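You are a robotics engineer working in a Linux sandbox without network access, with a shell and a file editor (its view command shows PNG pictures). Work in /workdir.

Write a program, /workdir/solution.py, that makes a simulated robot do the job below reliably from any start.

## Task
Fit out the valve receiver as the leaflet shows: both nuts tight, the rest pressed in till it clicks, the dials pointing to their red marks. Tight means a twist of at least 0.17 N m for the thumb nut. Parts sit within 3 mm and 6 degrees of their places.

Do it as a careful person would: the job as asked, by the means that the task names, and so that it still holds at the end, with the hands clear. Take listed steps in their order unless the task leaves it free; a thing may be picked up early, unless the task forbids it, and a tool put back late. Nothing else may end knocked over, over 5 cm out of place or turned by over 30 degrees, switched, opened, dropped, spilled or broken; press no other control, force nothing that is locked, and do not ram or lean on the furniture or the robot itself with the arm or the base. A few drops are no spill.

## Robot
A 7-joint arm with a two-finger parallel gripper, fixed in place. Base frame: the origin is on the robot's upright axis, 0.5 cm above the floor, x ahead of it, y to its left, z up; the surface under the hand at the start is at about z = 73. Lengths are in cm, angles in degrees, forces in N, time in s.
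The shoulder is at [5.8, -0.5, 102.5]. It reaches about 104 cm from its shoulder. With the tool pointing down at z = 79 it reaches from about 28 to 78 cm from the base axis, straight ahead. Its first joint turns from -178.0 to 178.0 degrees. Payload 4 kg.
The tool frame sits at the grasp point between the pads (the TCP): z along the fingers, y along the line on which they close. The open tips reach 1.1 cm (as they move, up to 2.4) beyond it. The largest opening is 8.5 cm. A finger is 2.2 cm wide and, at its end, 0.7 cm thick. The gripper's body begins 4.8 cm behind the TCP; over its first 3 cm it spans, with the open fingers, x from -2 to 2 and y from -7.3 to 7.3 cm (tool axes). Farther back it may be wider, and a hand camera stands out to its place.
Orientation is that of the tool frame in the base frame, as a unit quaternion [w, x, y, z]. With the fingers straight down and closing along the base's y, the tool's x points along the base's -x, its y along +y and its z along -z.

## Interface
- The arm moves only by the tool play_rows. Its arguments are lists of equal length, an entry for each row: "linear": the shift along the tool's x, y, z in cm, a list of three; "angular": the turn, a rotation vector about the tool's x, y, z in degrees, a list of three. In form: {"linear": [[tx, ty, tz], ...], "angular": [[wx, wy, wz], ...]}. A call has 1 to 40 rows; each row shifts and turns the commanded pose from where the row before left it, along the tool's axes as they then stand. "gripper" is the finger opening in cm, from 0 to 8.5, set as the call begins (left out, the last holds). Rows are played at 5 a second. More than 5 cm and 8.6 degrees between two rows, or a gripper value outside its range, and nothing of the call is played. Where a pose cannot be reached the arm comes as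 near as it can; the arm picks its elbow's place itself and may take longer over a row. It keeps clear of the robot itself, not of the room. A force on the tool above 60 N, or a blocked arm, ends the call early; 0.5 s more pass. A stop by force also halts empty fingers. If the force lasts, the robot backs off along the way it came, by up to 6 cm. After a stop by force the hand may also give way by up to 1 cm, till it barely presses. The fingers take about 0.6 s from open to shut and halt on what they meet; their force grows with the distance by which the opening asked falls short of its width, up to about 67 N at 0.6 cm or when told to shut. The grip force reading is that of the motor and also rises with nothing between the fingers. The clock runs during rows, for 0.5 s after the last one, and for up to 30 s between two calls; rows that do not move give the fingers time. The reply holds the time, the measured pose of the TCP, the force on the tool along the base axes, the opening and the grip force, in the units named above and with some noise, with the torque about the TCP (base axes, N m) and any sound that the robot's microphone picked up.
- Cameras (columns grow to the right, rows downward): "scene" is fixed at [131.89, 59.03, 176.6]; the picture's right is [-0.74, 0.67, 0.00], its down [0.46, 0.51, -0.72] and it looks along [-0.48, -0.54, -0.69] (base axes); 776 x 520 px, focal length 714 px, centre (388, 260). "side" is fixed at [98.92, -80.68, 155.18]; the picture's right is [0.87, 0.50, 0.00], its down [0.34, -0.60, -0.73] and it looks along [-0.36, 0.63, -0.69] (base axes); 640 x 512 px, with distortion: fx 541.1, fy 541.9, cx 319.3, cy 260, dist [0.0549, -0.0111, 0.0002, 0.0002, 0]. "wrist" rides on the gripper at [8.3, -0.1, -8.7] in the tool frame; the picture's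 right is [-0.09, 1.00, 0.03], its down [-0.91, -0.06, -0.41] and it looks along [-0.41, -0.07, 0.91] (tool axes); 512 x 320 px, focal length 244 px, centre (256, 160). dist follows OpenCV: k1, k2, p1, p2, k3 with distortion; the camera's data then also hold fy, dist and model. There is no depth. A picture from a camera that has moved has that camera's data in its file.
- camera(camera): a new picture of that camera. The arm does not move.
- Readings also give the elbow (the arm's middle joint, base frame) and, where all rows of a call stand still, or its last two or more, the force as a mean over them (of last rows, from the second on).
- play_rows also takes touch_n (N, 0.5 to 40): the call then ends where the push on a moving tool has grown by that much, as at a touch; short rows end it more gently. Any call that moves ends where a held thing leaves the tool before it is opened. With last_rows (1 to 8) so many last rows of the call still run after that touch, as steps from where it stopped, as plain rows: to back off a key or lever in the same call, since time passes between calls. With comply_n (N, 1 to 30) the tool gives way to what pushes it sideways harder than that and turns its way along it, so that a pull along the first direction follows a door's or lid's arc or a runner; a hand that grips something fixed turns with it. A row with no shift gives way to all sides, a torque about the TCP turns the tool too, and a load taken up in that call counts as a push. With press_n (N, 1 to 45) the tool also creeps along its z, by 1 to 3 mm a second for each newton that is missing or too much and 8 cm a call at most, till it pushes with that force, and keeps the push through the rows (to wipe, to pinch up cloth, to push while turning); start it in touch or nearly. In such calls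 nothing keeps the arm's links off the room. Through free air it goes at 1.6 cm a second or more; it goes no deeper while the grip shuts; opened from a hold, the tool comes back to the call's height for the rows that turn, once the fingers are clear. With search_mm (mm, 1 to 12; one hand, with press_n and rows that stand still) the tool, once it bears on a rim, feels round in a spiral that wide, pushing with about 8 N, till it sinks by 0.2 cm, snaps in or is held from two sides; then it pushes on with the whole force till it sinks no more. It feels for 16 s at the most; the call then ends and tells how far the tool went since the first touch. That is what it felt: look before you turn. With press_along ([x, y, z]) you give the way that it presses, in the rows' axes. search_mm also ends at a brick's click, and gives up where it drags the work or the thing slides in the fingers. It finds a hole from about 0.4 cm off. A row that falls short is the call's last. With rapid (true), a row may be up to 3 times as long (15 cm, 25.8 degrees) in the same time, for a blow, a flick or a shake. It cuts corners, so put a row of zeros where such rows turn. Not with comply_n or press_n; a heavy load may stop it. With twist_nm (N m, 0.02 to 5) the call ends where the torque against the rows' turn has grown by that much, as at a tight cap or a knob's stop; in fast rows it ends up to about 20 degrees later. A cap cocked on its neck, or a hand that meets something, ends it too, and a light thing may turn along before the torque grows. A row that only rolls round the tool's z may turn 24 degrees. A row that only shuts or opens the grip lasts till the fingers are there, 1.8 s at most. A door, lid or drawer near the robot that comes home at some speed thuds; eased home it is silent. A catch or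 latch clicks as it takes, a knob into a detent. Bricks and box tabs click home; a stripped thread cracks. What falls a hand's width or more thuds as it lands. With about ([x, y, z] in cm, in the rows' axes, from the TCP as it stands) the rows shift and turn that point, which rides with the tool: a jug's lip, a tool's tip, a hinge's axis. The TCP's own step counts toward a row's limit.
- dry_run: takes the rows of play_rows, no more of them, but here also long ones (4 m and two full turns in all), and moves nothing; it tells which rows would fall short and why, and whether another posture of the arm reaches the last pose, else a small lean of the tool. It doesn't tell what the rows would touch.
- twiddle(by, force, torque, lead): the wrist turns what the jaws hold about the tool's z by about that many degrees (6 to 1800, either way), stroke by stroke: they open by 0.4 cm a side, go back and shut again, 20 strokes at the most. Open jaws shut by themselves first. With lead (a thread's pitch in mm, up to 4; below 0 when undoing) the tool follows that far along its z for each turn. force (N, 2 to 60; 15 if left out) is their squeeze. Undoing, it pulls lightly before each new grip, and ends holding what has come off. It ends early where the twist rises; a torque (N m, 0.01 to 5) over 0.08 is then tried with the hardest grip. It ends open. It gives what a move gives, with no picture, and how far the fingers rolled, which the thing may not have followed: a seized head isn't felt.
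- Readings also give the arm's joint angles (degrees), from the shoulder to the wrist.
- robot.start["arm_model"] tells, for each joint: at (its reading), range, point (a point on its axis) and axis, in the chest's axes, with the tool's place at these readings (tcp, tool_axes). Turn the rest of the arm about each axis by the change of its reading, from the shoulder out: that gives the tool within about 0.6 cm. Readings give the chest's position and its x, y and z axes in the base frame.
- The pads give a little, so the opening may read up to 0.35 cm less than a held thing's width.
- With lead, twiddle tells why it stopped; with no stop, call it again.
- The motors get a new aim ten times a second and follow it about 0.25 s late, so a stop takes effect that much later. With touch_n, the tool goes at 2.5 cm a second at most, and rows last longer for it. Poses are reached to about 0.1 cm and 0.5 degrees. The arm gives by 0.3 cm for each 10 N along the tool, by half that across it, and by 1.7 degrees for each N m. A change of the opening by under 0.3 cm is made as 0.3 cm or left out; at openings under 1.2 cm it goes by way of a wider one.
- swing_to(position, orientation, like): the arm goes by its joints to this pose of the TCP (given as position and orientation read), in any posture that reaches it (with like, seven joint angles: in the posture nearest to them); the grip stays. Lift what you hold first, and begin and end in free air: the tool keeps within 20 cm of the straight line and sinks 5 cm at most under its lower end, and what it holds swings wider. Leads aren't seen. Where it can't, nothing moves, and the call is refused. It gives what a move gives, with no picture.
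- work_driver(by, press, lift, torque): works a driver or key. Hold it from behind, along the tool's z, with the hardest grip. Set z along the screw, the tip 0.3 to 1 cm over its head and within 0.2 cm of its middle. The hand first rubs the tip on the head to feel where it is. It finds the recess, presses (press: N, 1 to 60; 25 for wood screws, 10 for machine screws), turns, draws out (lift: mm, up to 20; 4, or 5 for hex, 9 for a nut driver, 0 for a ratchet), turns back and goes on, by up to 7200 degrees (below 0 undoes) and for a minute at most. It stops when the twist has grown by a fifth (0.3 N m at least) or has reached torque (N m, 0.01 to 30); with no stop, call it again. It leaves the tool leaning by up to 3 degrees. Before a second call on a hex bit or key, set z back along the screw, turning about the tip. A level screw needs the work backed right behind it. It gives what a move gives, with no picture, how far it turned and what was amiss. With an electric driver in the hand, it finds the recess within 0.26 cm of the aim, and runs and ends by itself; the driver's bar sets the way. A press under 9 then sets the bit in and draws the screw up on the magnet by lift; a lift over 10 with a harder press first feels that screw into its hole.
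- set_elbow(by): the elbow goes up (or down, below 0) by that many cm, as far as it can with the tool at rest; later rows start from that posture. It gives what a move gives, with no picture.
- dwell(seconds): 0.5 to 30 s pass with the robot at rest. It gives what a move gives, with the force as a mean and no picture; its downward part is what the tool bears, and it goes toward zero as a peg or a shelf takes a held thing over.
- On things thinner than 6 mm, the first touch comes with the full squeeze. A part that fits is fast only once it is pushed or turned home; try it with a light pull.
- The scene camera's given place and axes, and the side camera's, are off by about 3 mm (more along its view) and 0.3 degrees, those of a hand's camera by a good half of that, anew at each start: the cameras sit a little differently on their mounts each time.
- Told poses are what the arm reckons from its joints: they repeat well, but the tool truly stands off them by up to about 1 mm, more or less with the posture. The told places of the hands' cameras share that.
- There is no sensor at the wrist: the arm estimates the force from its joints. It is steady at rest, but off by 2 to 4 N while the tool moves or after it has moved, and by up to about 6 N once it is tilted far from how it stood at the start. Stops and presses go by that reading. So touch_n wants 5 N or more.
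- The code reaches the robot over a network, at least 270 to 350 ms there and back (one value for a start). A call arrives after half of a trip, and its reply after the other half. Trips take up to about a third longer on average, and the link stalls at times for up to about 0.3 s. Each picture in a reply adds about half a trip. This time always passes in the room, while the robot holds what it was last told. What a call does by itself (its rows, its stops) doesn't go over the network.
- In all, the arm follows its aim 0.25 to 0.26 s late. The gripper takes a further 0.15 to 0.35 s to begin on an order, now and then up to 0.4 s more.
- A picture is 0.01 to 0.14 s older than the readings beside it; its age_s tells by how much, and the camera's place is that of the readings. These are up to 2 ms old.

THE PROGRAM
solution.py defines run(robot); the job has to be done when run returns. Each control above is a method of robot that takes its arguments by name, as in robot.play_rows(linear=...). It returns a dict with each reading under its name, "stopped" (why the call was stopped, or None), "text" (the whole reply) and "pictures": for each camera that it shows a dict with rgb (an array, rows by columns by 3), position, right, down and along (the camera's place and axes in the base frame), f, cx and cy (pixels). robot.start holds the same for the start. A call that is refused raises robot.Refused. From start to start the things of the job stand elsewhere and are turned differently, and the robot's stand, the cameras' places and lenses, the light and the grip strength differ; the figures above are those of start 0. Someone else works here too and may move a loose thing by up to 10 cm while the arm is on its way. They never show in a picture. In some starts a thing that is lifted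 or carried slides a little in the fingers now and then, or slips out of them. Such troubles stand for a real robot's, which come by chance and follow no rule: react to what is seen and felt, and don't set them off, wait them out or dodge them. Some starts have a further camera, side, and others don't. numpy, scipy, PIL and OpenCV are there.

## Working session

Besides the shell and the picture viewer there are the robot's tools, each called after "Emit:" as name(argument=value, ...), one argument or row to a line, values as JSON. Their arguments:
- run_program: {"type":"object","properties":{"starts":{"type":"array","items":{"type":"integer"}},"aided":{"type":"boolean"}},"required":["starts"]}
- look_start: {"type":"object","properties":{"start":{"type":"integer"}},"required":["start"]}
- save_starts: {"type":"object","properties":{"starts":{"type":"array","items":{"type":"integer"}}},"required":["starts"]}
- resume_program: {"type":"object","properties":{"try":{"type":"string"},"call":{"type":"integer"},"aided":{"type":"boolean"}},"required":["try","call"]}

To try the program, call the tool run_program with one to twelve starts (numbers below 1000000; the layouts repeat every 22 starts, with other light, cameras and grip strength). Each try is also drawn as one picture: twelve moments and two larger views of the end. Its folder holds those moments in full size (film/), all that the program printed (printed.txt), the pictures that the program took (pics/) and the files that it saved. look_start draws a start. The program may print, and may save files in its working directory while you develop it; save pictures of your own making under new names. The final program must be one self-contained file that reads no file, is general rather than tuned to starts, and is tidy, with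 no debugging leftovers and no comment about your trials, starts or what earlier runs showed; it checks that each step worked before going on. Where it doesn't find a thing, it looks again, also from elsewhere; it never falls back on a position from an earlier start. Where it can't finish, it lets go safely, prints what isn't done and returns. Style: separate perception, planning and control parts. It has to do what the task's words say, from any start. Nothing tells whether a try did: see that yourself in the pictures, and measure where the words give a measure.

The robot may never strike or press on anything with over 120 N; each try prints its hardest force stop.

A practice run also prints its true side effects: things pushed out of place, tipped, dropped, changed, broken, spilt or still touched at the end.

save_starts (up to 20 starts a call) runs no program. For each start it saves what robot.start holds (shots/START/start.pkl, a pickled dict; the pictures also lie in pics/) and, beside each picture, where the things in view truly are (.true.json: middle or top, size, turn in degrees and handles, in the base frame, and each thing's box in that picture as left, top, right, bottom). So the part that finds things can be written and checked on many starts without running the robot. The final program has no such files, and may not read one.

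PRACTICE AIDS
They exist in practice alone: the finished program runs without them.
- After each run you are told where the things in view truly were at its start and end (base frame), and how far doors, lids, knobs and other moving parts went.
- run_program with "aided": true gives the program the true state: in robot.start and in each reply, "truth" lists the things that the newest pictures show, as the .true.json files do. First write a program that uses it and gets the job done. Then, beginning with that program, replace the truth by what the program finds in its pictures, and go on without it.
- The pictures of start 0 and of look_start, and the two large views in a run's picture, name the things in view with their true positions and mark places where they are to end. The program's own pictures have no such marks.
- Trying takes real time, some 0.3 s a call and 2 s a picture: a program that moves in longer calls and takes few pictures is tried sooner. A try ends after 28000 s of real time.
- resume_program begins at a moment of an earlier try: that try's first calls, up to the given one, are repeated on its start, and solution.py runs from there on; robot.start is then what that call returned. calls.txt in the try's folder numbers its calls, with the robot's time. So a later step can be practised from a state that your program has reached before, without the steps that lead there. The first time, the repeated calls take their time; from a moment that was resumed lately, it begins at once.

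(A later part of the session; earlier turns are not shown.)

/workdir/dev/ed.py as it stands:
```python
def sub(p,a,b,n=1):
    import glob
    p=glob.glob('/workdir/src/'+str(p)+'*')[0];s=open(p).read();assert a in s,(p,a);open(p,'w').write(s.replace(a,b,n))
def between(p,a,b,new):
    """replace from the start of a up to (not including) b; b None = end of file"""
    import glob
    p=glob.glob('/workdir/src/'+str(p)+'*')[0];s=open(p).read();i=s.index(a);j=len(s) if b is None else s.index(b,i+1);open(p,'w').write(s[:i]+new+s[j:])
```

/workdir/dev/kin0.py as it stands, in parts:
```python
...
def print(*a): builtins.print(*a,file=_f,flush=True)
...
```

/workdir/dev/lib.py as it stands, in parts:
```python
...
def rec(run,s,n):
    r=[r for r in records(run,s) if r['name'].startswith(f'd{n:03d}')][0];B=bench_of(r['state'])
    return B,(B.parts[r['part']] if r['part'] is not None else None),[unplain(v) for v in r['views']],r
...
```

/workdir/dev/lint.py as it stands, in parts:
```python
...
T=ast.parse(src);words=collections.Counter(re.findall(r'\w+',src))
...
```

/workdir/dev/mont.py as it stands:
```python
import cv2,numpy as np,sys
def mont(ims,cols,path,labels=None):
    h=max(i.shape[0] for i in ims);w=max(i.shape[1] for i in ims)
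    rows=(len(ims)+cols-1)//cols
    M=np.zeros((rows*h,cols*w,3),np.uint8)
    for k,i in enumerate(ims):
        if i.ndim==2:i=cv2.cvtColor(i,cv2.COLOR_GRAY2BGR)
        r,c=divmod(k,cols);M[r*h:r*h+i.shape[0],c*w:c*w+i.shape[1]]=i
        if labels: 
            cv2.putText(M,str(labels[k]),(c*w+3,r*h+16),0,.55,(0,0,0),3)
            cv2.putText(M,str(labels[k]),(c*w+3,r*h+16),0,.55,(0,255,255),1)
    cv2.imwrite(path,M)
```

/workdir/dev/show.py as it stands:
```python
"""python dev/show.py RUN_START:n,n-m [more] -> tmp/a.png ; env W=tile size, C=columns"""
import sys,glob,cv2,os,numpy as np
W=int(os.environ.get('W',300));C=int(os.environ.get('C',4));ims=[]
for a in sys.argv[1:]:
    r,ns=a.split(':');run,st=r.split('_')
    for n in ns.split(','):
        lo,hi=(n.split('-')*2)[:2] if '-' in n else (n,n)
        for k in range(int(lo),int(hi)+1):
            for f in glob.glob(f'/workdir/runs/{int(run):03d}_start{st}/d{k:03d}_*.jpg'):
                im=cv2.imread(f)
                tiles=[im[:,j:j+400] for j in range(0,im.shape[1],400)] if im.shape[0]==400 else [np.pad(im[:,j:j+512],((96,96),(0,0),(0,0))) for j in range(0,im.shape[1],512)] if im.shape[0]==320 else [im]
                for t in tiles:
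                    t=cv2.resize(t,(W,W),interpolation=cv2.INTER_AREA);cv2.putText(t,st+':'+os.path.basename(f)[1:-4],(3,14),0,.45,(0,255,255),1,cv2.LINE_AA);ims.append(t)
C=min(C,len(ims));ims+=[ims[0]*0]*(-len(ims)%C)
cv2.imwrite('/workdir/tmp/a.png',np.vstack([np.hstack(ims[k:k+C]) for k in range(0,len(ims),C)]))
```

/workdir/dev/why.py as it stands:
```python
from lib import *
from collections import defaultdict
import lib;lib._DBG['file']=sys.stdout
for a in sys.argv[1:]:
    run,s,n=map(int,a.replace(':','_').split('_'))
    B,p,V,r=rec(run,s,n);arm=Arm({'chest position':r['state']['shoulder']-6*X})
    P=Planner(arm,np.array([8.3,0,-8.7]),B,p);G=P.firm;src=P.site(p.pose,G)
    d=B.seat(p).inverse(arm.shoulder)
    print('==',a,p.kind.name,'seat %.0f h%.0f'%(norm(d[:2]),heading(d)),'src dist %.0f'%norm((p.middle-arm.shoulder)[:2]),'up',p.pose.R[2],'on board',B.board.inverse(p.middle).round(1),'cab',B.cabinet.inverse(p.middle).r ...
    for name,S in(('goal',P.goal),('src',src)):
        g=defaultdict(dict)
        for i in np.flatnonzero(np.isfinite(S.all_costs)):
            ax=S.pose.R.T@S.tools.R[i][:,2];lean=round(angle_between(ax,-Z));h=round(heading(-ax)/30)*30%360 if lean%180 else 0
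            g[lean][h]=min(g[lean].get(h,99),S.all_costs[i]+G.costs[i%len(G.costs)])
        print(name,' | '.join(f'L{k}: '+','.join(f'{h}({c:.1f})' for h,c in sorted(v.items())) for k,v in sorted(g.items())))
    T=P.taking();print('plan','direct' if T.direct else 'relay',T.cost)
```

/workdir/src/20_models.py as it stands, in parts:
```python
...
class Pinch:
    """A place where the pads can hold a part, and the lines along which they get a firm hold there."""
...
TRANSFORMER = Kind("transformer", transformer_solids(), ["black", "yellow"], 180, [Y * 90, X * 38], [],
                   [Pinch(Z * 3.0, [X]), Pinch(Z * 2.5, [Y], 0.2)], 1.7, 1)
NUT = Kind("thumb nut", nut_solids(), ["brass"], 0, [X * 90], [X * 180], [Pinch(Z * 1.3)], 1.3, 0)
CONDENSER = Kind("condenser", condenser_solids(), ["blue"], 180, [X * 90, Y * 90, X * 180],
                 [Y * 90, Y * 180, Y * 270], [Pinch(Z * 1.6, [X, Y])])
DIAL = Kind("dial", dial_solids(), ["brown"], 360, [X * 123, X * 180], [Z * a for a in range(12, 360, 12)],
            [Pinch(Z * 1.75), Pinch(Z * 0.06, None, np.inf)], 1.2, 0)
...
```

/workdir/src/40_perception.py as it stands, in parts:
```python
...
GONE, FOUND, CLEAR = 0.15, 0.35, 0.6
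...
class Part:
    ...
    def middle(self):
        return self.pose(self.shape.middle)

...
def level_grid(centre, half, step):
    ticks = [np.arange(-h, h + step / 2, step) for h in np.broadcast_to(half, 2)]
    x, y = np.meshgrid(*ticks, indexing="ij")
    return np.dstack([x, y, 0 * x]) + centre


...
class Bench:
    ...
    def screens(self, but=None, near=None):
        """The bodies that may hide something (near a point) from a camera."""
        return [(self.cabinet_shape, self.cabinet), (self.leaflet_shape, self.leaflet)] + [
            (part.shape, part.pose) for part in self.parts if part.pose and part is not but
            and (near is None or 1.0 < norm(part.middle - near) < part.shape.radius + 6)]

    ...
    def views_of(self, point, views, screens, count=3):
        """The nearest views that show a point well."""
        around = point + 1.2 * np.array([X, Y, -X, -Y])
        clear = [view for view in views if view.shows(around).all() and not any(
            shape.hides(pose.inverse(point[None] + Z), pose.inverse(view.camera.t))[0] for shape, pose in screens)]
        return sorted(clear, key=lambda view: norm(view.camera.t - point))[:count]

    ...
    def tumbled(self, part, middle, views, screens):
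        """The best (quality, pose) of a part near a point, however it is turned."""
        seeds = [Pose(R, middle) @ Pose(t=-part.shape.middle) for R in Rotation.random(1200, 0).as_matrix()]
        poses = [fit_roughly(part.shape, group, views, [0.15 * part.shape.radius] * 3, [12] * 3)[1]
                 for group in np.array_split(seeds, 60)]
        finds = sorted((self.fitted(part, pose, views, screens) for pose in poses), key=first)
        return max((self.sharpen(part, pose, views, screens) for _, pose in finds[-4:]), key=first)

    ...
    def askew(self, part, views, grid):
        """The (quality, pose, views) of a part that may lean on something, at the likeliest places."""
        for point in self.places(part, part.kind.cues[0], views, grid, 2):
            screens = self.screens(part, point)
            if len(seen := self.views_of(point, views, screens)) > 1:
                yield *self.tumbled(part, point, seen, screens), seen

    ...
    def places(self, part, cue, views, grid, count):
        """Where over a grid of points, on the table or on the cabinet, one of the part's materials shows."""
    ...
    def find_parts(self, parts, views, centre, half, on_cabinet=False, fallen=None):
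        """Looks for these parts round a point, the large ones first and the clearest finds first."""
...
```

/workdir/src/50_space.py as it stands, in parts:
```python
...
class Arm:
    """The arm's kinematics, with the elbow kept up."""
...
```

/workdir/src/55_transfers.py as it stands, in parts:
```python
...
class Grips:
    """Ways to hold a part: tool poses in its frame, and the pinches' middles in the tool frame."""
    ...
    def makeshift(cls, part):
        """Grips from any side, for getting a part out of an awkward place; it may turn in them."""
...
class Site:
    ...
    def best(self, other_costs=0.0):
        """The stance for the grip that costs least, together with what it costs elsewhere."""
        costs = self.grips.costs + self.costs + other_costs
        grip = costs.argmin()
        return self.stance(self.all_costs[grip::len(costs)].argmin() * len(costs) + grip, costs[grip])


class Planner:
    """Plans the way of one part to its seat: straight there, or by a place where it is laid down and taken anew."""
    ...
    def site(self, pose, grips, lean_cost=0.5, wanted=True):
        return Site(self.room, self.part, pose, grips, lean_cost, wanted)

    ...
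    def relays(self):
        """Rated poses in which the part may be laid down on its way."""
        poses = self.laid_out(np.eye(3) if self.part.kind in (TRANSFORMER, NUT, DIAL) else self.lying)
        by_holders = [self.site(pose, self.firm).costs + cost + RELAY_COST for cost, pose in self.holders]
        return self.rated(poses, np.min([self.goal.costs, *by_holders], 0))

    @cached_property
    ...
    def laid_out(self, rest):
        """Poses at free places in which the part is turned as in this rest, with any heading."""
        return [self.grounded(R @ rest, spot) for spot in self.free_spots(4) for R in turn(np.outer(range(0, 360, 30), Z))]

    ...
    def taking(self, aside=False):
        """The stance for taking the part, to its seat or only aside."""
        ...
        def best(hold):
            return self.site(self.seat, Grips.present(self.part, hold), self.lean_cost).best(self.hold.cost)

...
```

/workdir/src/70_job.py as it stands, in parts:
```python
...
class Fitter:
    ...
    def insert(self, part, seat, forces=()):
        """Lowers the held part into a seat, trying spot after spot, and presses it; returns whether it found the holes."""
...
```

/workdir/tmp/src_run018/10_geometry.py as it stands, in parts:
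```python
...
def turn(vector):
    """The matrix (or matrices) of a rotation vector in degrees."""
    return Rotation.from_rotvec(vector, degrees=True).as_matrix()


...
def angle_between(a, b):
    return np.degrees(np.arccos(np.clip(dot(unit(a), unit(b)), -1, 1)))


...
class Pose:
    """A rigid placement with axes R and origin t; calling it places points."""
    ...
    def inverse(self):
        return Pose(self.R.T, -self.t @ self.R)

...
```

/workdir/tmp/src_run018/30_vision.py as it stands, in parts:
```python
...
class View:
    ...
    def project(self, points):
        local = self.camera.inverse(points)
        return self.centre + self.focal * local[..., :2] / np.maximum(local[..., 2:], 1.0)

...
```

```bash
cd /workdir && python - <<'EOF'
import sys; sys.path.insert(0,'dev')
from ed import *
sub('55','''        poses = self.laid_out(np.eye(3) if self.part.kind in (TRANSFORMER, NUT, DIAL) else self.lying)
''','''        poses = self.laid_out(np.eye(3) if self.part.kind in (TRANSFORMER, NUT, DIAL) else self.lying)
        if self.part.kind is CONDENSER:
            poses += self.laid_out(turn(Y * 90))
''')
sub('20','[Pinch(Z * 1.6, [X, Y])])','[Pinch(Z * 1.6, [X, Y]), Pinch(Z * 0.8, [Z], np.inf)])')
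EOF
cd dev;  python why.py 18_0:52 18_0:101 18_0:58; cd ..; cat src/40_perception.py
```

```text
== 18_0:52 condenser seat 73 h172 src dist 59 up [ 0.  1. -0.] on board [25.9 -7.   0.7] cab [-11.   24.2  -4.9] relay 2.2
goal L12: 180(0.2) | L24: 180(0.2) | L33: 180(0.8) | L40: 180(1.6) | L46: 180(2.3) | L55: 180(2.9)
src L65: 90(1.3) | L78: 90(1.0) | L90: 90(0.6) | L105: 90(1.1) | L120: 90(4.1)
   relay 6.1 [ 50.72 -20.79  74.52] [0. 1. 0.] True
   relay 6.1 None None False
plan relay 7.097038695782408
== 18_0:101 condenser seat 73 h173 src dist 49 up [ 0.01 -1.   -0.04] on board [-5.9  6.1  0.7] cab [-23.2  -8.4  -5.7] relay 2.3
goal L12: 180(0.0) | L24: 180(0.2) | L33: 180(0.7) | L40: 180(1.7) | L46: 180(4.8) | L55: 180(2.9)
src L40: 270(2.0) | L46: 270(1.8) | L55: 270(1.5) | L65: 270(1.3) | L78: 270(1.1) | L90: 270(0.6) | L105: 270(1.0) | L120: 270(1.3) | L140: 270(1.7)
   relay 6.1 [ 50.67 -20.96  74.47] [0. 1. 0.] True
   relay 6.1 None None False
plan relay 7.097516188946393
== 18_0:58 condenser seat 73 h172 src dist 59 up [-0. -1. -0.] on board [26.  -7.   0.7] cab [-11.1  23.9  -5. ] relay 2.2
goal L12: 180(0.2) | L24: 180(0.2) | L33: 180(0.7) | L40: 180(1.6) | L46: 180(3.0) | L55: 180(2.9)
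src L40: 270(2.7) | L46: 270(1.7) | L55: 270(1.5) | L65: 270(1.3) | L78: 270(1.0) | L90: 270(0.6) | L105: 270(1.1) | L120: 270(1.4)
   relay 6.1 [ 50.73 -20.77  74.5 ] [0. 1. 0.] True
   relay 6.1 None None False
plan relay 7.096730324064519


# ======================================================================================
# Perception: the things on the bench
# ======================================================================================

NOMINAL_TABLE = 73.0
GONE, FOUND, CLEAR = 0.15, 0.35, 0.6


@dataclass(eq=False)
class Part:
    kind: Kind
    shape: Shape
    seat: tuple
    pose: Pose = None
    quality: float = 0.0
    last_seen: np.ndarray = None
    seated: bool = False
    home: bool = False
    done: bool = False
    effort: int = 0
    presses: int = 0
    trouble: str = "it is not fast in its place"
    tried: list = field(default_factory=list)    # tool poses at which it has been handled without getting it seated

    @property
    def middle(self):
        return self.pose(self.shape.middle)

    @property
    def depth(self):
        return self.kind.depth * self.shape.scale

    def settle(self, home):
        """Notes whether a press has brought it home; a nut or a dial is then still to be turned."""
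        self.seated = self.home = home
        self.done = home and self.kind not in (NUT, DIAL)


def level_grid(centre, half, step):
    ticks = [np.arange(-h, h + step / 2, step) for h in np.broadcast_to(half, 2)]
    x, y = np.meshgrid(*ticks, indexing="ij")
    return np.dstack([x, y, 0 * x]) + centre


def vote_map(views, material, grid, known=(), within=None):
    """The vote for a material, from -1 to 1, at each point of a grid. Near views count most, known bodies not at all."""
    total, count = 0.0, 0.0
    for view in views:
        cells = view.cells(view.project(grid))
        weight = view.uncovered(known, within)[cells] * unit(view.camera.t - grid)[..., 2] ** 4
        total = total + view.vote(material)[cells] / 100 * weight
        count = count + weight
    return (total - 0.02) / (count + 0.02)


def peaks(values, grid, radius):
    """The strengths and grid points of blobs of about this radius."""
    cells = radius / norm((grid[0, 1] - grid[0, 0])[:2])
    blobs = cv2.GaussianBlur(values, (0, 0), 0.5 * cells) - 0.8 * cv2.GaussianBlur(values, (0, 0), 1.5 * cells)
    tops = (blobs >= cv2.dilate(blobs, np.ones((2 * int(cells) + 1,) * 2))) & (blobs > 0.04)
    return list(zip(blobs[tops], grid[tops]))


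def strongest(finds, apart, count):
    """The points of the strongest finds, no two closer on the table than apart."""
    points = []
    for _, point in sorted(finds, key=lambda find: -find[0]):
        if len(points) < count and all(norm((point - other)[:2]) > apart for other in points):
            points.append(point)
    return points


def spun(shape, middle, rest=np.eye(3), step=15):
    """Poses of a shape with its middle at a point, turned all the way round."""
    return [Pose(R @ rest, middle) @ Pose(t=-shape.middle) for R in turn(np.outer(np.arange(0, 360, step), Z))]


def spot_board(views):
    """The board's rough pose (either way round) from its colour, or None."""
    grid = level_grid((20, 0, NOMINAL_TABLE + 1.3), 95, 1.0)
    teal = (vote_map(views, "teal", grid) > 0).astype(np.uint8)
    teal = cv2.morphologyEx(teal, cv2.MORPH_OPEN, np.ones((3, 3)))
    groups = cv2.connectedComponents(cv2.dilate(teal, np.ones((35, 35))))[1] * teal
    if teal.sum() < 250:
        return None
    points = grid[groups == 1 + np.argmax(np.bincount(groups.ravel())[1:])]
    (x, y), (width, depth), angle = cv2.minAreaRect(points[:, :2].astype(np.float32))
    return Pose(turn(Z * (angle + 90 * (width < depth))), (x, y, grid[0, 0, 2]))


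def quality(shape, pose, views, screens=()):
    """How well the views bear out a shape at a pose: about 1 for a clear find, about 0 for nothing."""
    total = weight = 0.0
    for view in views:
        tracing = Tracing(shape, pose, view, screens)
        if len(tracing.points) > 5:
            colours = rough_scores(shape, pose.R[None], pose(shape.middle)[None], [view])[0, 0]
            total += tracing.share * (1.2 * tracing.evidence(pose) + 0.3 * colours + 0.4 * tracing.contrast(pose))
            weight += tracing.share
    return total / max(weight + 0.1, 1.0)


@dataclass
class Hold:
    """How a part sits in the hand: its pose and the pinch's middle in the tool frame."""
    pose: Pose
    contact: np.ndarray
    width: float
    cost: float
    expected: Pose = None


def squeezed(part, hold):
    """The pose in the hand into which the closing pads bring a part; None if they get no firm hold of it."""
    closing, scale = hold.pose.R[1], part.shape.scale
    gaps = [norm(hold.pose(pinch.point * scale) - hold.contact) for pinch in part.kind.pinches]
    lines = [(pinch, side * axis) for pinch, gap in zip(part.kind.pinches, gaps) if gap == min(gaps)
             for axis in pinch.axes or [unit(closing * [1, 1, 0])] for side in (1, -1)]
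    pinch, axis = max(lines, key=lambda line: line[1] @ closing)
    if angle_between(axis, closing) > 25 or np.isinf(pinch.cost):
        return None
    pose = hold.pose.turned(turn_onto(hold.pose.R @ axis, Y), hold.contact)
    return pose.shifted(-Y * pose(pinch.point * scale)[1])


def refit_hold(part, hold, view):
    """Measures how a part sits in the hand; returns the quality of the fit and whether the part has slid."""
    def fitted(start, slide, tip):
        along = unit(start.axis * [1, 0, 1] + Z * 1e-6)
        frame = Pose(np.c_[np.cross(Y, along), Y, along], hold.contact)
        doubt = [slide, 0.05, slide, 1.5, tip, 0.01 if part.kind.is_round else 1.5, 0.015]
        fit = fit_edges(part.shape, start, views, doubt, frame=frame)
        eye = views[0].camera.t
        as_seen = Pose(fit.pose.R, eye + (fit.pose.t - eye) / fit.growth)
        return quality(part.shape, as_seen, views) - 0.002 * angle_between(fit.pose.axis, hold.expected.axis), fit.pose

    views = [view.from_tool()]
    mark, hold.pose = fitted(hold.expected, 0.06, 3)
    across_sight = unit(np.cross(Y, hold.contact - views[0].camera.t))
    others = [fitted(hold.expected.shifted(across_sight * slide), 0.08, 3) for slide in (-0.7, -0.35, 0.35, 0.7)]
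    if mark < CLEAR:
        others += [fitted(hold.expected.turned(turn(Y * tip), hold.contact), 0.08, 5) for tip in (-36, -24, -12, 12, 24, 36)]
    if max(mark, *(other_mark for other_mark, _ in others)) < FOUND:
        others += [fitted(fit_roughly(part.shape, [hold.pose], views, [0.5, 0.05, 0.5], [spread, 25, spread])[1], 0.3, 8)
                   for spread in (2, 15)]
    other_mark, other = max(others, key=first)
    slid = other_mark > max(mark + 0.2, FOUND)
    change = hold.pose @ hold.expected.inverse; far = other @ hold.expected.inverse  #dbg
    log('hold q %.2f' % mark, change(hold.contact) - hold.contact, turn_vector(change.R), 'other %.2f' % other_mark, far(hold.contact) - hold.contact, turn_vector(far.R), 'SLID' * bool(slid))  #dbg
    if slid:
        mark, hold.pose, hold.expected = other_mark, other, other
    part.pose = view.tool @ hold.pose
    return mark, slid


def follow(shape, pose, views, near, tilt, screens):
    """Fits a large thing that may have been pushed a little, with the most care near a point."""
    def fitted(start, reaches):
        return fit_edges(shape, start, views, [0.2, 0.2, 0.1, tilt, tilt, 0.5], reaches, screens, Pose(t=near))

    fit = fitted(pose, (6, 5, 4, 3, 2, 1.5))
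    if fit.support < 0.36:
        starts = [pose.shifted(level(angle) * 0.6) for angle in range(0, 360, 60)]
        starts += [pose.turned(turn(Z * angle), near) for angle in (-12, -8, -4, 4, 8, 12)]
        other = max((fitted(start, (12, 9, 6, 4, 3, 2, 1.5)) for start in starts), key=lambda fit: fit.support)
        if other.support > fit.support + 0.03:
            return other
    return fit


class Bench:
    """Where everything on the table is."""

    def __init__(self):
        self.scale, self.table = 1.0, NOMINAL_TABLE
        self.board = self.cabinet = self.leaflet = None
        self.board_shape = self.holder_shape = self.cabinet_shape = self.table_outline = None
        self.leaflet_shape = Shape(leaflet_solids(), spacing=1.2)
        self.cloth = np.empty((0, 3))
        self.parts = []
        self.headroom = 28    # how high over the table there may be things that are not yet known

    def place(self, frame, seat):
        return frame @ Pose(turn(Z * seat[3]), np.array(seat[:3]) * self.scale)

    def holders(self, kind):
        """The poses in which a kind of part can stand in the holders on the board."""
        return [self.place(self.board, (*seat, 0)) for kinds, seat in HOLDERS if kind in kinds]

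    def holder_at(self, kind, pose):
        """The holder in which a part with this pose stands, or None."""
        return next((holder for holder in self.holders(kind) if norm(pose.t - holder.t) < 0.5 and pose.axis[2] > 0.98), None)

    def base(self, point):
        return self.cabinet if self.over_cabinet(point) else self.board

    def ground(self, points):
        """The height of the table or the board under each point."""
        on_board = (np.abs(self.board.inverse(points))[..., :2] < self.board_shape.bounds[1, :2]).all(-1)
        return np.where(on_board, self.board.t[2], self.table)

    def safe_ground(self, points):
        return np.full(points.shape[:-1], self.table + self.headroom) if self.headroom else self.ground(points)

    def on_table(self, points):
        sides = ConvexHull(self.table_outline[:, :2]).equations
        return (points[..., :2] @ sides[:, :2].T + sides[:, 2] < 0).all(-1)

    def over_cabinet(self, points, margin=0.0):
        return (np.abs(self.cabinet.inverse(points))[..., :2] < self.cabinet_shape.bounds[1, :2] + margin).all(-1)

    def screens(self, but=None, near=None):
        """The bodies that may hide something (near a point) from a camera."""
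        return [(self.cabinet_shape, self.cabinet), (self.leaflet_shape, self.leaflet)] + [
            (part.shape, part.pose) for part in self.parts if part.pose and part is not but
            and (near is None or 1.0 < norm(part.middle - near) < part.shape.radius + 6)]

    @property
    def lost(self):
        return [part for part in self.parts if not part.pose]

    def neighbours(self, part, gap):
        """The loose parts near a part, the nearest first."""
        gaps = {other: norm(other.middle - part.middle) - other.shape.radius
                for other in self.parts if other is not part and other.pose and not other.seated}
        return sorted((other for other in gaps if gaps[other] < gap), key=gaps.get)

    def without(self, parts):
        bench = copy(self)
        bench.parts = [part for part in self.parts if part not in parts]
        return bench

    def obstacles(self, but=None):
        """Points on all that the arm has to keep clear of."""
        bodies = [(self.holder_shape, self.board)] + self.screens(but)
        cloth = [self.cloth + shift for shift in product((-0.4, 0.4), (-0.4, 0.4), [1])]
        return np.vstack([pose(shape.cloud) for shape, pose in bodies if pose] + cloth)

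    def find_board(self, views):
        """Finds the board, and with it the table's height and the size of the whole kit."""
        rough = spot_board(views)
        if rough is None:
            return False
        best = None
        for scale, half_turn in product((0.93, 0.97, 1.01), (0, 180)):
            shape = Shape(board_solids(), scale, 0.9)
            pose = rough @ Pose(turn(Z * half_turn))
            for reaches in ((20, 14, 10, 7), (5, 3, 2, 1.5)):
                fit = fit_edges(shape, pose, views, [3, 3, 1, 0.01, 0.01, 3, 0.03], reaches)
                pose, scale = fit.pose, scale * fit.growth
                shape = Shape(board_solids(), scale, 0.9)
            if best is None or fit.support > best[0]:
                best = fit.support, pose, scale
        support, self.board, scale = best
        self.set_scale(scale)
        return support > 0.25

    def set_scale(self, scale):
        self.scale, self.table = scale, self.board.t[2] - 0.8 * scale
        self.board_shape = Shape(board_solids(), self.scale, 0.5)
        self.holder_shape = Shape(board_solids()[1:], self.scale)
        self.cabinet_shape = Shape(cabinet_solids(), self.scale, 0.5)
        shapes = {kind: Shape(kind.solids, self.scale) for step in STEPS for kind, _ in step}
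        self.parts = [Part(kind, shapes[kind], seat) for step in STEPS for kind, seat in step]

    def find_leaflet(self, views):
        """The leaflet stands along the board's edge."""
        beside = self.board @ Pose(t=(0, 13, self.table - self.board.t[2]))
        _, moved = fit_roughly(self.leaflet_shape, [beside], views, [3, 3, 0], [0, 0, 6])
        fits = [fit_edges(self.leaflet_shape, pose, views, [2, 2, 0.01, 0.01, 0.01, 3], (6, 4, 3, 2), frame=pose)
                for pose in (beside, moved)]
        self.leaflet = max(fits, key=lambda fit: fit.support).pose

    def find_cloth(self, views):
        """Points that fill the space where all views show purple cloth."""
        plan = self.board(level_grid((0, 0, 0), (80, 40), 1.5)).reshape(-1, 3)
        plan = plan[vote_map(views, "purple", plan) > -0.2]
        points = np.vstack([plan + Z * height for height in np.arange(0, 12, 1.5)])
        self.cloth = points[vote_map(views, "purple", points) > 0.3] if len(plan) > 20 else points[:0]

    def find_cabinet(self, views):
        """Finds the black panel with the white sockets."""
        def fitted(pose):
            return fit_edges(shape, pose, seen, [1, 1, 1, 3, 3, 5], (6, 4, 3, 2, 1.5))

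        shape = self.cabinet_shape
        grid = level_grid((*self.board.t[:2], self.board.t[2] + 5.4 * self.scale), 55, 1.5)
        black = vote_map(views, "black", grid, [(self.leaflet_shape, self.leaflet)], self.table_outline)
        for point in strongest(peaks(black, grid, 10), 8, 4) + [grid.mean((0, 1))]:
            seen = self.views_of(point, views, [])
            seeds = np.array_split(spun(shape, point + Z * shape.middle[2], step=10), 6)
            best = max((fitted(fit_roughly(shape, group, seen, [3, 3, 0.3], [1, 1, 10])[1]) for group in seeds),
                       key=lambda fit: fit.support)
            best = max((fitted(self.place(best.pose, (slip, 0, 0, angle))) for slip in (-5.5, 0, 5.5) for angle in (0, 180)),
                       key=lambda fit: fit.support)
            fitted_parts = [(part.shape, self.place(best.pose, part.seat)) for part in self.parts if part.seated]
            log('cabinet q', quality(shape, best.pose, seen, fitted_parts))  #dbg
            if quality(shape, best.pose, seen, fitted_parts) > 0.85 - 0.015 * len(fitted_parts):
                self.move_cabinet(best.pose)
                return True
        return False

    def views_of(self, point, views, screens, count=3):
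        """The nearest views that show a point well."""
        around = point + 1.2 * np.array([X, Y, -X, -Y])
        clear = [view for view in views if view.shows(around).all() and not any(
            shape.hides(pose.inverse(point[None] + Z), pose.inverse(view.camera.t))[0] for shape, pose in screens)]
        return sorted(clear, key=lambda view: norm(view.camera.t - point))[:count]

    def floor(self, points):
        return np.where(self.over_cabinet(points), self.cabinet.t[2], self.ground(points))

    def oddness(self, part, pose):
        """A penalty for a pose in which the part would float, sink into the bench or stand on edge."""
        points = pose(part.shape.vertices)
        clearance = (points[:, 2] - (self.floor if self.over_cabinet(points).all() else self.ground)(points)).min()
        ups = [R[2] for R in turn(np.array([0 * Z, *part.kind.rests]))]
        if part.kind.period == 180:
            lean = min(angle_between(np.abs(pose.R[2]), np.abs(up)) for up in ups)
        else:
            lean = min(abs(angle_between(pose.axis, Z) - angle_between(up, Z)) for up in ups)
        return max(0.8 * (-0.3 - clearance), 0.3 * (clearance - 0.6), 0) + min((lean / 80) ** 2, 0.15)

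    def resting(self, part, cue):
        """The ways in which a part may rest on level ground with one material's middle over the origin."""
        points, labels, names = part.shape.patches
        key = points[labels == names.index(cue)].mean(0)
        return [Pose(rest, -rest @ key - Z * ((part.shape.vertices - key) @ rest[2]).min())
                for rest in turn(np.array([0 * Z, *part.kind.rests]))], key

    def fitted(self, part, pose, views, screens=(), reaches=(3, 2, 1.5), tilt=5):
        """The (quality, pose) of a part after its edges are fitted."""
        pose = fit_edges(part.shape, pose, views, [0.3] * 3 + [tilt, tilt, 5], reaches, screens,
                         Pose(t=pose(part.shape.middle))).pose
        return quality(part.shape, pose, views, screens) - self.oddness(part, pose), pose

    def sharpen(self, part, pose, views, screens):
        """The best (quality, pose) among a pose, tipped versions of it and those that look much the same.

        A pose in which the part stands or lies flat is taken if it is nearly as good.
        """
        def best_of(poses, tilt=5):
            return max((self.fitted(part, pose, views, screens, (4, 3, 2, 1.5, 1.2), tilt) for pose in poses), key=first)

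        body = part.shape.solids[0].bounds.mean(0)
        _, pose = best_of([pose] + [pose.turned(turn(level(a) * 14), pose(body)) for a in (0, 120, 240)])
        twins = [pose @ Pose().turned(turn(vector), body) for vector in part.kind.twins]
        if len(twins) > 3:
            twins.sort(key=lambda twin: -quality(part.shape, twin, views))
        mark, pose = best_of([pose] + twins[:3])
        up = max((pose.R @ axis for axis in ([Z, Y, -Y] if part.kind.period == 180 else [Z])), key=lambda axis: axis[2])
        if angle_between(up, Z) < 25:
            flat_mark, flat = best_of([pose.turned(turn_onto(up, Z), pose(body))], 0.01)
            if flat_mark > mark - 0.05:
                return max(mark, flat_mark), flat
        return mark, pose

    def tumbled(self, part, middle, views, screens):
        """The best (quality, pose) of a part near a point, however it is turned."""
        seeds = [Pose(R, middle) @ Pose(t=-part.shape.middle) for R in Rotation.random(1200, 0).as_matrix()]
        poses = [fit_roughly(part.shape, group, views, [0.15 * part.shape.radius] * 3, [12] * 3)[1]
                 for group in np.array_split(seeds, 60)]
        finds = sorted((self.fitted(part, pose, views, screens) for pose in poses), key=first)
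        return max((self.sharpen(part, pose, views, screens) for _, pose in finds[-4:]), key=first)

    def candidates(self, part, views, cue, point):
        """The (quality, pose, views) of a part for each way in which it may rest at a point."""
        seen = self.views_of(point, views, self.screens(part, point))
        for rest in self.resting(part, cue)[0] if seen else []:
            seeds = [Pose(R, (*point[:2], self.floor(point))) @ rest for R in turn(np.outer(range(0, 360, 10), Z))]
            score, pose = fit_roughly(part.shape, seeds, seen, np.array([0.2, 0.2, 0.1]) * part.shape.radius,
                                      [7, 7, 15], give_up=0.05)
            if score > 0.2:
                yield *self.fitted(part, pose, seen), seen

    def askew(self, part, views, grid):
        """The (quality, pose, views) of a part that may lean on something, at the likeliest places."""
        for point in self.places(part, part.kind.cues[0], views, grid, 2):
            screens = self.screens(part, point)
            if len(seen := self.views_of(point, views, screens)) > 1:
                yield *self.tumbled(part, point, seen, screens), seen

    def in_holders(self, part, views, centre, radius):
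        """The (quality, pose, views) of a part for each holder near a point in which it may stand."""
        for pose in self.holders(part.kind):
            middle = pose(part.shape.middle)
            if norm((middle - centre)[:2]) < radius and (seen := self.views_of(middle, views, self.screens(part, middle))):
                yield *self.fitted(part, pose, seen), seen

    def is_free(self, part, pose):
        """Whether a part could be at a pose without being inside something else."""
        points = pose(part.shape.skin(0.5)[0])
        points = points[points[:, 2] > points[:, 2].min() + 0.4]
        return not any(shape.holds(placed.inverse(points), margin).mean() > 0.3 for shape, placed, margin in [
            (self.holder_shape, self.board, 0.15), *[(*body, 0.3) for body in self.screens(part)]])

    def places(self, part, cue, views, grid, count):
        """Where over a grid of points, on the table or on the cabinet, one of the part's materials shows."""
        x, y, _ = np.moveaxis(self.leaflet.inverse(grid), -1, 0)
        on_cabinet = grid[0, 0, 2] > self.table + 3
        open_table = (self.over_cabinet(grid) == on_cabinet) & ((np.abs(x) > 21) | (y < 0.5)) & (
            cv2.blur(vote_map(views, "purple", grid + Z), (5, 5)) < -0.2)
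        rests, key = self.resting(part, cue)
        known = self.screens()[int(on_cabinet):] + [(self.holder_shape, self.board)] * (cue in ("amber", "brass", "yellow"))
        finds = []
        for height in {round(rest(key)[2] + 0.5 + extra) for rest, extra in [(rests[0], 1), *product(rests, [0])]}:
            votes = np.maximum(vote_map(views, cue, grid + Z * height, known, self.table_outline), -0.2) + 0.2
            finds += peaks(votes * open_table, grid + Z * height, min(0.55 * part.shape.radius, 2.2))
        return strongest(finds, 1.5, count)

    def find_parts(self, parts, views, centre, half, on_cabinet=False, fallen=None):
        """Looks for these parts round a point, the large ones first and the clearest finds first."""
        height = self.cabinet.t[2] - 0.4 if on_cabinet else self.table + 0.4
        grid = Pose(self.board.R, (*centre[:2], height))(level_grid((0, 0, 0), half, 0.5))
        for part in parts:
            part.pose, part.quality = None, 0.0
        tried = {}
        for size, needed in ((3.5, CLEAR), (2.5, CLEAR), (0, CLEAR), (2.5, FOUND), (0, FOUND)):
            wanted = [part for part in parts if part.pose is None and part.shape.radius > size * self.scale]
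            finds = []
            for kind, part in {part.kind: part for part in wanted}.items():
                finds += [(kind, *find) for find in self.in_holders(part, views, centre, norm(np.ones(2) * half))]
                if kind is fallen and (size, needed) == (0, CLEAR):
                    finds += [(kind, *find) for find in self.askew(part, views, grid)]
                for cue in kind.cues:
                    for point in self.places(part, cue, views, grid, 4 if needed == CLEAR else 12):
                        if (kind, cue, *point) not in tried:
                            tried[kind, cue, *point] = list(self.candidates(part, views, cue, point))
                        finds += [(kind, *find) for find in tried[kind, cue, *point]]
            for kind, mark, pose, seen in sorted(finds, key=lambda find: -find[1]):
                part = next((part for part in wanted if part.kind is kind and part.pose is None), None)
                if part and mark > needed - 0.15 and self.is_free(part, pose):
                    mark, pose = self.sharpen(part, pose, seen, self.screens(part, pose(part.shape.middle)))
                    if mark > needed:
                        part.pose, part.quality = pose, mark

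    def find_table(self, views):
        """The outline of the wood round the board."""
        grid = Pose(self.board.R, (*self.board.t[:2], self.table))(level_grid((0, 0, 0), (70, 45), 1.0))
        wood = sum(np.pad(view.table / 50 - 1, 1)[view.cells(view.project(grid))] * view.shows(grid) for view in views)
        beside_board = (np.abs(self.board.inverse(grid))[..., :2] < self.board_shape.bounds[1, :2] + 5).all(-1)
        areas = cv2.connectedComponents(cv2.morphologyEx(((wood > 0) | beside_board).astype(np.uint8),
                                                         cv2.MORPH_OPEN, np.ones((3, 3))))[1]
        inside = grid[areas == areas[70, 45]]
        self.table_outline = inside[ConvexHull(inside[:, :2]).vertices]

    def find_fixtures(self, views):
        """Finds all but the parts."""
        if not self.find_board(views):
            return False
        self.find_table(views)
        self.find_leaflet(views)
        self.find_cloth(views)
        if not self.find_cabinet(views):
            return False
        self.headroom = 14
        return True

    def refit(self, part, views):
        """Finds a part anew in close views of the place where it was, and its neighbours with it."""
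        part.last_seen = middle = part.middle
        for other in self.neighbours(part, 6):
            screens = self.screens(other, other.middle)
            if len(self.views_of(other.middle, views, screens)) > 1:
                other.last_seen = other.middle
                other.quality, pose = self.sharpen(other, other.pose, views, screens)
                log('neighbour', other.kind.name, '%.2f' % other.quality)  #dbg
                other.pose = pose if other.quality > GONE else None
        mark, pose = self.sharpen(part, part.pose, views, self.screens(part, middle))
        self.find_parts([part], views, middle, 4 if mark > CLEAR else 14, self.over_cabinet(middle))
        log('refit %.2f search %.2f' % (mark, part.quality))  #dbg
        if mark > max(part.quality, FOUND):
            part.pose, part.quality = pose, mark
        if part.quality < 0.9:
            mark, pose = self.tumbled(part, part.middle if part.pose else middle, views, self.screens(part, middle))
            log('tumbled %.2f' % mark)  #dbg
            if mark > max(part.quality + 0.03, FOUND) and self.is_free(part, pose):
                part.pose, part.quality = pose, mark
        self.find_parts([other for other in self.lost if other is not part], views, middle, 12)
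        if part.pose and part.kind in VALVES:
            if socket := self.holder_at(part.kind, part.pose) or norm(self.misfit(part).t[:2]) < 0.3 and self.seat(part):
                part.pose = Pose(turn_onto(socket.axis, part.pose.axis) @ socket.R, part.pose.t)
            else:
                part.pose = fit_roll(part.shape, part.pose, views)

    def confirm(self, part, view):
        """Corrects a part's pose by a last view from the hand over it; False if it is no longer there."""
        screens = self.screens(part, part.middle)
        part.pose = fit_edges(part.shape, part.pose, [view], [0.1, 0.1, 0.02, 0.3, 0.3, 0.5, 0.015],
                              screens=screens, frame=Pose(t=part.middle)).pose
        return quality(part.shape, part.pose, [view], screens) > GONE

    def refit_board(self, views, near):
        fit = follow(self.board_shape, self.board, views, near, 0.001, self.screens())
        log('board', (fit.pose @ self.board.inverse)(near) - near, 'support %.2f' % fit.support)  #dbg
        if fit.support > 0.2:
            self.board, self.table = fit.pose, fit.pose.t[2] - 0.8 * self.scale

    def refit_cabinet(self, views, near):
        """Measures the cabinet anew, with the most care near a point; False if the views show that it is not there."""
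        screens = [(part.shape, part.pose) for part in self.parts if part.pose and self.over_cabinet(part.middle, 3)]
        share = max(Tracing(self.cabinet_shape, self.cabinet, view, screens).share for view in views)
        if share < (0.05 if self.over_cabinet(near) else 0.25):
            return True
        fit = follow(self.cabinet_shape, self.cabinet, views, near, 0.2, screens)
        change = fit.pose @ self.cabinet.inverse  #dbg
        log('cabinet', change(near) - near, turn_vector(change.R), 'support %.2f share %.2f' % (fit.support, share))  #dbg
        if fit.support > 0.15:
            self.move_cabinet(fit.pose)
        return fit.support > 0.15 or share < 0.2

    def seat(self, part):
        return self.place(self.cabinet, part.seat)

    def misfit(self, part):
        """A part's pose relative to its seat."""
        return self.seat(part).inverse @ part.pose

    def is_in_seat(self, part):
        misfit = self.misfit(part)
        return norm(misfit.t[:2]) < 0.3 and abs(misfit.t[2]) < 0.75 * part.depth and angle_between(misfit.axis, Z) < 10

    def move_cabinet(self, pose):
        self.cabinet = pose
        for part in self.parts:
            if part.seated:
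                part.pose = self.place(pose, part.seat)
```

```bash
cd /workdir/dev && cat > t3.py <<'EOF'
from lib import *
for n in (52,101):
    B,p,V,r=rec(18,0,n);arm=Arm({'chest position':r['state']['shoulder']-6*X})
    P=Planner(arm,np.array([8.3,0,-8.7]),B,p);G=Grips.makeshift(p)
    S=P.site(p.pose,G)
    cz=np.abs(G.tools.R[:,2,1])>.95
    print(len(G.costs),cz.sum(),np.isfinite(S.costs[cz]).sum(),set(G.widths[cz]))
    lean=angle_between(S.tools.axis,-Z).round()
    for l in sorted(set(lean[cz&np.isfinite(S.costs)])): print(l,(S.costs+G.costs)[cz&(lean==l)].min().round(1),end='; ')
    for c,pose in P.relays[:6]:
        R=P.site(pose,G,wanted=np.isfinite(S.costs));print(c,pose.R[2],R.best(S.costs).cost)
EOF
python t3.py
```

```text
35266 3240 543 {3.7, 3.6, 4.0}
0.0 3.2; 14.0 3.6; 20.0 5.3; 28.0 3.9; 45.0 4.6; 2.1592406859009325 [-1.  0.  0.] inf
2.1592406859009325 [-1.  0.  0.] inf
2.1592406859009325 [-1.  0.  0.] inf
2.186713315574463 [-1.  0.  0.] inf
2.5543412082293426 [-1.  0.  0.] inf
2.561424536062592 [-1.  0.  0.] inf
35072 3240 295 {3.7, 3.9, 4.0}
0.0 3.2; 14.0 3.6; 20.0 5.3; 28.0 4.6; 2.2501061202678043 [-1.  0.  0.] inf
2.2501061202678043 [-1.  0.  0.] inf
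2.31605101848265 [-1.  0.  0.] inf
2.5717354437123565 [-1.  0.  0.] inf
2.5789135518800315 [-1.  0.  0.] inf
2.7772938798918707 [-1.  0.  0.] inf
```

```bash
cd /workdir && python - <<'EOF'
import sys; sys.path.insert(0,'dev')
from ed import *
sub('55','''        if self.part.kind is CONDENSER:
            poses += self.laid_out(turn(Y * 90))
''','')
sub('20','[Pinch(Z * 1.6, [X, Y]), Pinch(Z * 0.8, [Z], np.inf)])','[Pinch(Z * 1.6, [X, Y])])')
EOF
cd dev; cat > t4.py <<'EOF'
from lib import *
import time
B,p,V,r=rec(18,8,141);p.pose=None
grid = Pose(B.board.R, (57,31, B.table+.4))(level_grid((0, 0, 0), 28, 0.5))
print(B.places(p,'maroon',V,grid,4), B.leaflet.inverse(np.array([52.7,31.8,79.5])),B.cabinet.inverse(np.array([52.7,31.8,79.5])),B.table)
print([v.camera.t for v in V],[v.project(np.array([52.7,31.8,79.5])) for v in V])
print([(q.kind.name,q.pose and q.middle.round(0)) for q in B.parts if not q.seated])
pt=np.array([52.7,31.8,79.5])
print(len(B.views_of(pt,V,B.screens(p,pt))))
t=time.time();m,pose=B.tumbled(p,pt,V,B.screens(p,pt));print(m,pose(p.shape.middle),angle_between(pose.axis,Z),time.time()-t)
EOF
python t4.py; cd ..; W=640 C=2 python dev/show.py 18_8:141
```

```text
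[array([49.95, 33.35, 82.35]), array([51.43, 34.39, 83.35]), array([51.54, 28.89, 78.35])] [20.16 -1.41  5.44] [19.19 15.68 -1.21] 73.94814449287593
[array([ 58.73,  25.36, 101.79]), array([45.3 , 48.69, 94.62])] [array([260.5 , 193.87]), array([270.15, 188.83])]
[('horn', None)]
2
0.18388232271793137 [52.61 31.68 79.68] 36.061769935459715 2.314608573913574
```

View /workdir/tmp/a.png

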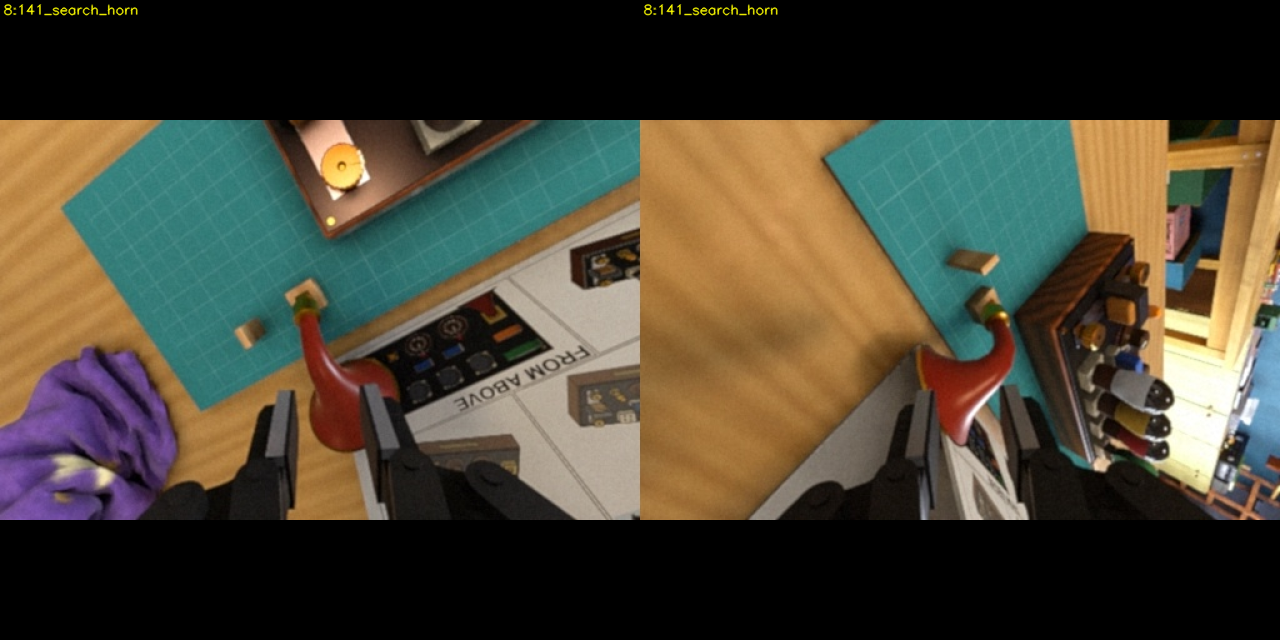

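```bash
cd /workdir && python - <<'EOF'
import sys; sys.path.insert(0,'dev')
from ed import *
sub('40','''        return max(0.8 * (-0.3 - clearance), 0.3 * (clearance - 0.6), 0) + min((lean / 80) ** 2, 0.15)''',
'''        propped = max(0.6, 0.05 * part.shape.radius ** 2)
        return max(0.8 * (-0.3 - clearance), 0.3 * (clearance - propped), 0) + min((lean / 80) ** 2, 0.15)''')
sub('40','''        tried = {}
''','''        tried = {}
        leaning = next((list(self.askew(part, views, grid)) for part in parts if part.kind is fallen), [])
''')
sub('40','''                if kind is fallen and (size, needed) == (0, CLEAR):
                    finds += [(kind, *find) for find in self.askew(part, views, grid)]
''','''                finds += [(kind, *find) for find in leaning if kind is fallen]
''')
EOF
cd dev; cat > t4.py <<'EOF'
from lib import *
import time
for s,n,c,h in ((17,82,(60,-12,75),28),(8,141,(57,31,75),28)):
    B,p,V,r=rec(18,s,n);t=time.time();p.pose=None
    B.find_parts(B.lost,V,np.array(c) if c else B.board.t,h,False,p.kind)
    print(s,n,'q %.2f'%p.quality,p.pose and (p.middle,angle_between(p.pose.axis,Z)),'%.0fs'%(time.time()-t))
    if p.pose:
        arm=Arm({'chest position':r['state']['shoulder']-6*X});T=Planner(arm,np.array([8.3,0,-8.7]),B,p).taking();print('  plan',T.direct,T.cost)
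print({q.kind.name:round(q.shape.radius,1) for q in B.parts})
EOF
python t4.py; cd ..; python dev/build.py; python dev/lint.py; cat src/90_dbg.py
```

```text
17 82 q 0.50 (array([58.23, -7.8 , 76.96]), 179.39784979336997) 2s
  plan False 4.863584112756509
8 141 q 0.39 (array([52.61, 31.68, 79.68]), 36.06671242616454) 3s
  plan True 2.4699638999522207
{'transformer': 6.6, 'thumb nut': 1.5, 'condenser': 2.2, 'dial': 2.7, 'pilot light': 1.9, 'orange coil': 3.2, 'green coil': 3.8, 'gold valve': 4.3, 'red valve': 4.3, 'silver valve': 4.3, 'horn': 6.6}
2792 lines
unused import os
odd attrs {'equations', 'print', 'play_rows', 'query', 'time', 'format_exc', 'process_time', 'swing_to'}
long lines [2695, 2707, 2721, 2724, 2731, 2736, 2741, 2744, 2749, 2762, 2782, 2786, 2790]


import os, time, pickle, builtins
np.set_printoptions(precision=2, suppress=True, linewidth=220, legacy='1.25')
_DBG = dict(file=None, truth=None, calls=0, time=0.0, n=0)


def log(*a):
    if _DBG['file']:
        builtins.print(*a, file=_DBG['file'], flush=True)


CAP, WALL_CAP, ONLY, FORCE_PUSH = 4200, 7200, (), ()


class Capped(BaseException):
    pass


class Spy:
    KNOWN = ('text', 'time', 'position', 'orientation', 'contact_force', 'torque', 'grip_width', 'grasp_force', 'joint angles', 'elbow',
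             'chest position', 'chest axes', 'truth', 'pictures', "joints allow a turn about the tool's z of", 'mean force')

    def __init__(self, robot):
        self._r, self.start, self.Refused = robot, robot.start, robot.Refused
        _DBG['file'] = open('log.txt', 'w')
        _DBG['t0'] = time.time()

    def __getattr__(self, name):
        def call(**k):
            if _DBG['time'] > CAP or time.time() - _DBG['t0'] > WALL_CAP:
                raise Capped
            short = {a: (np.round(b, 2).tolist() if not isinstance(b, (str, bool)) else b) for a, b in k.items() if a not in ('linear', 'angular', 'position', 'orientation', 'like', 'press_along', 'about')}
            if 'linear' in k:
                short = dict(n=len(k['linear']), d=np.sum(k['linear'], 0).round(2).tolist(), **short)
            try:
                r = getattr(self._r, name)(**k)
            except self.Refused as e:
                log('   .', name, 'REFUSED', e)
                raise
            finally:
                _DBG['calls'] += 1
            if r.get('truth'):
                _DBG['truth'] = r['truth']
            if name != 'camera' and 'position' in r:
                _DBG['time'] = r['time']
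                ex = {a: (b.split(';')[0] if isinstance(b, str) else b) for a, b in r.items() if a not in self.KNOWN and b is not None and not a.startswith('stopped in')}
                if 'like' in k and np.abs(np.array(k['like']) - r['joint angles']).max() > 8:
                    ex['WANTED'] = np.round(k['like'])
                log('   .', _DBG['calls'], r['time'], name[:5], short, 'p', r['position'], 'F', r.get('mean force', r['contact_force']), 'T', r['torque'], 'g', r['grip_width'], r['grasp_force'],
                    'q', np.round(r['joint angles']).astype(int).tolist(), ex or '')
            return r
        return call


def truth_of(part):
    key = {'orange coil': 'orange', 'green coil': 'green', 'pilot light': 'pilot', 'thumb nut': 'nut'}.get(part.kind.name, part.kind.name)
    ts = [t for t in _DBG['truth'] or [] if key in t['name']]
    if not ts or part.pose is None:
        return ''
    t = min(ts, key=lambda t: norm(t['centre'] - part.middle))
    return f"true-est {np.array(t['centre']) - part.middle} tilt {t['tilt']}/{angle_between(part.pose.axis, Z):.0f} yaw {t['yaw']}/{heading(part.pose.R[:, 0]):.0f}"


def overlay(view, items, centre=None, half=None, out=400):
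    if centre is not None:
        u = view.project(np.array(centre)); k = out / 2 / (half * view.focal / norm(centre - view.camera.t)); off = out / 2 - k * u; size = (out, out)
    else:
        k, off, size = 1, np.zeros(2), tuple(map(int, view.size))
    im = cv2.warpAffine(view.rgb[..., ::-1].copy(), np.array([[k, 0, off[0]], [0, k, off[1]]], float), size, flags=cv2.INTER_CUBIC)
    for n, (sh, po) in enumerate(items):
        t = Tracing(sh, po, view, items[:1] if n else ())
        for a, b in zip(view.project(po(t.points - t.spans * .2)) * k + off, view.project(po(t.points + t.spans * .2)) * k + off):
            if max(abs(a).max(), abs(b).max()) < 5000:
                cv2.line(im, tuple((a * 16).astype(int)), tuple((b * 16).astype(int)), (0, 255, 0) if n else (255, 0, 255), 1, cv2.LINE_AA, 4)
    return im


def plain(view):
    return dict(rgb=view.rgb, f=view.focal, centre=view.centre, camera=(view.camera.R, view.camera.t), opening=view.opening,
                tool=(view.tool.R, view.tool.t) if hasattr(view, 'tool') else None)


def state(fitter):
    B = fitter.bench
    return dict(scale=B.scale, table=B.table, cloth=B.cloth, table_outline=B.table_outline, seats=[p.seated for p in B.parts],
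                poses=[p and (p.R, p.t) for p in [B.board, B.cabinet, B.leaflet] + [p.pose for p in B.parts]],
                mount=[(m.R, m.t) for m in (fitter.hand.mount.told, fitter.hand.mount.true)], joints=fitter.hand.joints, shoulder=fitter.hand.arm.shoulder)


def report(fitter, tag, views, part=None):
    if not _DBG['file']:
        return
    B = fitter.bench
    _DBG['n'] += 1
    name = f"d{_DBG['n']:03d}_{tag}" + ('_' + part.kind.name.replace(' ', '') if part else '')
    if part is None:
        for p in B.parts:
            log('  ', p.kind.name, 'q %.2f' % p.quality, truth_of(p))
        ims = [overlay(v, B.screens()) for v in views]
        ims += [ims[0] * 0] * (-len(ims) % 3)
        im = np.vstack([np.hstack(ims[k:k + 3]) for k in range(0, len(ims), 3)])
    elif part.pose is None:
        log(name, 'not found')
        im = np.hstack([overlay(v, []) for v in views])
    else:
        log(name, 'q %.2f' % quality(part.shape, part.pose, views, B.screens(part, part.middle)), truth_of(part))
        im = np.hstack([overlay(v, [(part.shape, part.pose), (B.cabinet_shape, B.cabinet), (B.holder_shape, B.board)], part.middle, part.shape.radius + 2.5) for v in views])
    cv2.imwrite(name + '.jpg', im)
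    with open('views.pkl', 'ab') as f:
        pickle.dump(dict(name=name, part=part and B.parts.index(part), state=state(fitter), truth=_DBG['truth'],
                         views=[{**plain(v), 'rgb': cv2.imencode('.jpg', v.rgb, [cv2.IMWRITE_JPEG_QUALITY, 96, cv2.IMWRITE_JPEG_SAMPLING_FACTOR, cv2.IMWRITE_JPEG_SAMPLING_FACTOR_444])[1]} for v in views]), f)


def mark(fitter, part, attempt):
    log(f"== {part.kind.name} attempt {attempt} call {_DBG['calls']} t {_DBG['time']:.0f} cpu {time.process_time():.0f} wall {time.time() - _DBG['t0']:.0f}")
    with open('states.pkl', 'ab') as f:
        pickle.dump((_DBG['calls'], state(fitter)), f)
```

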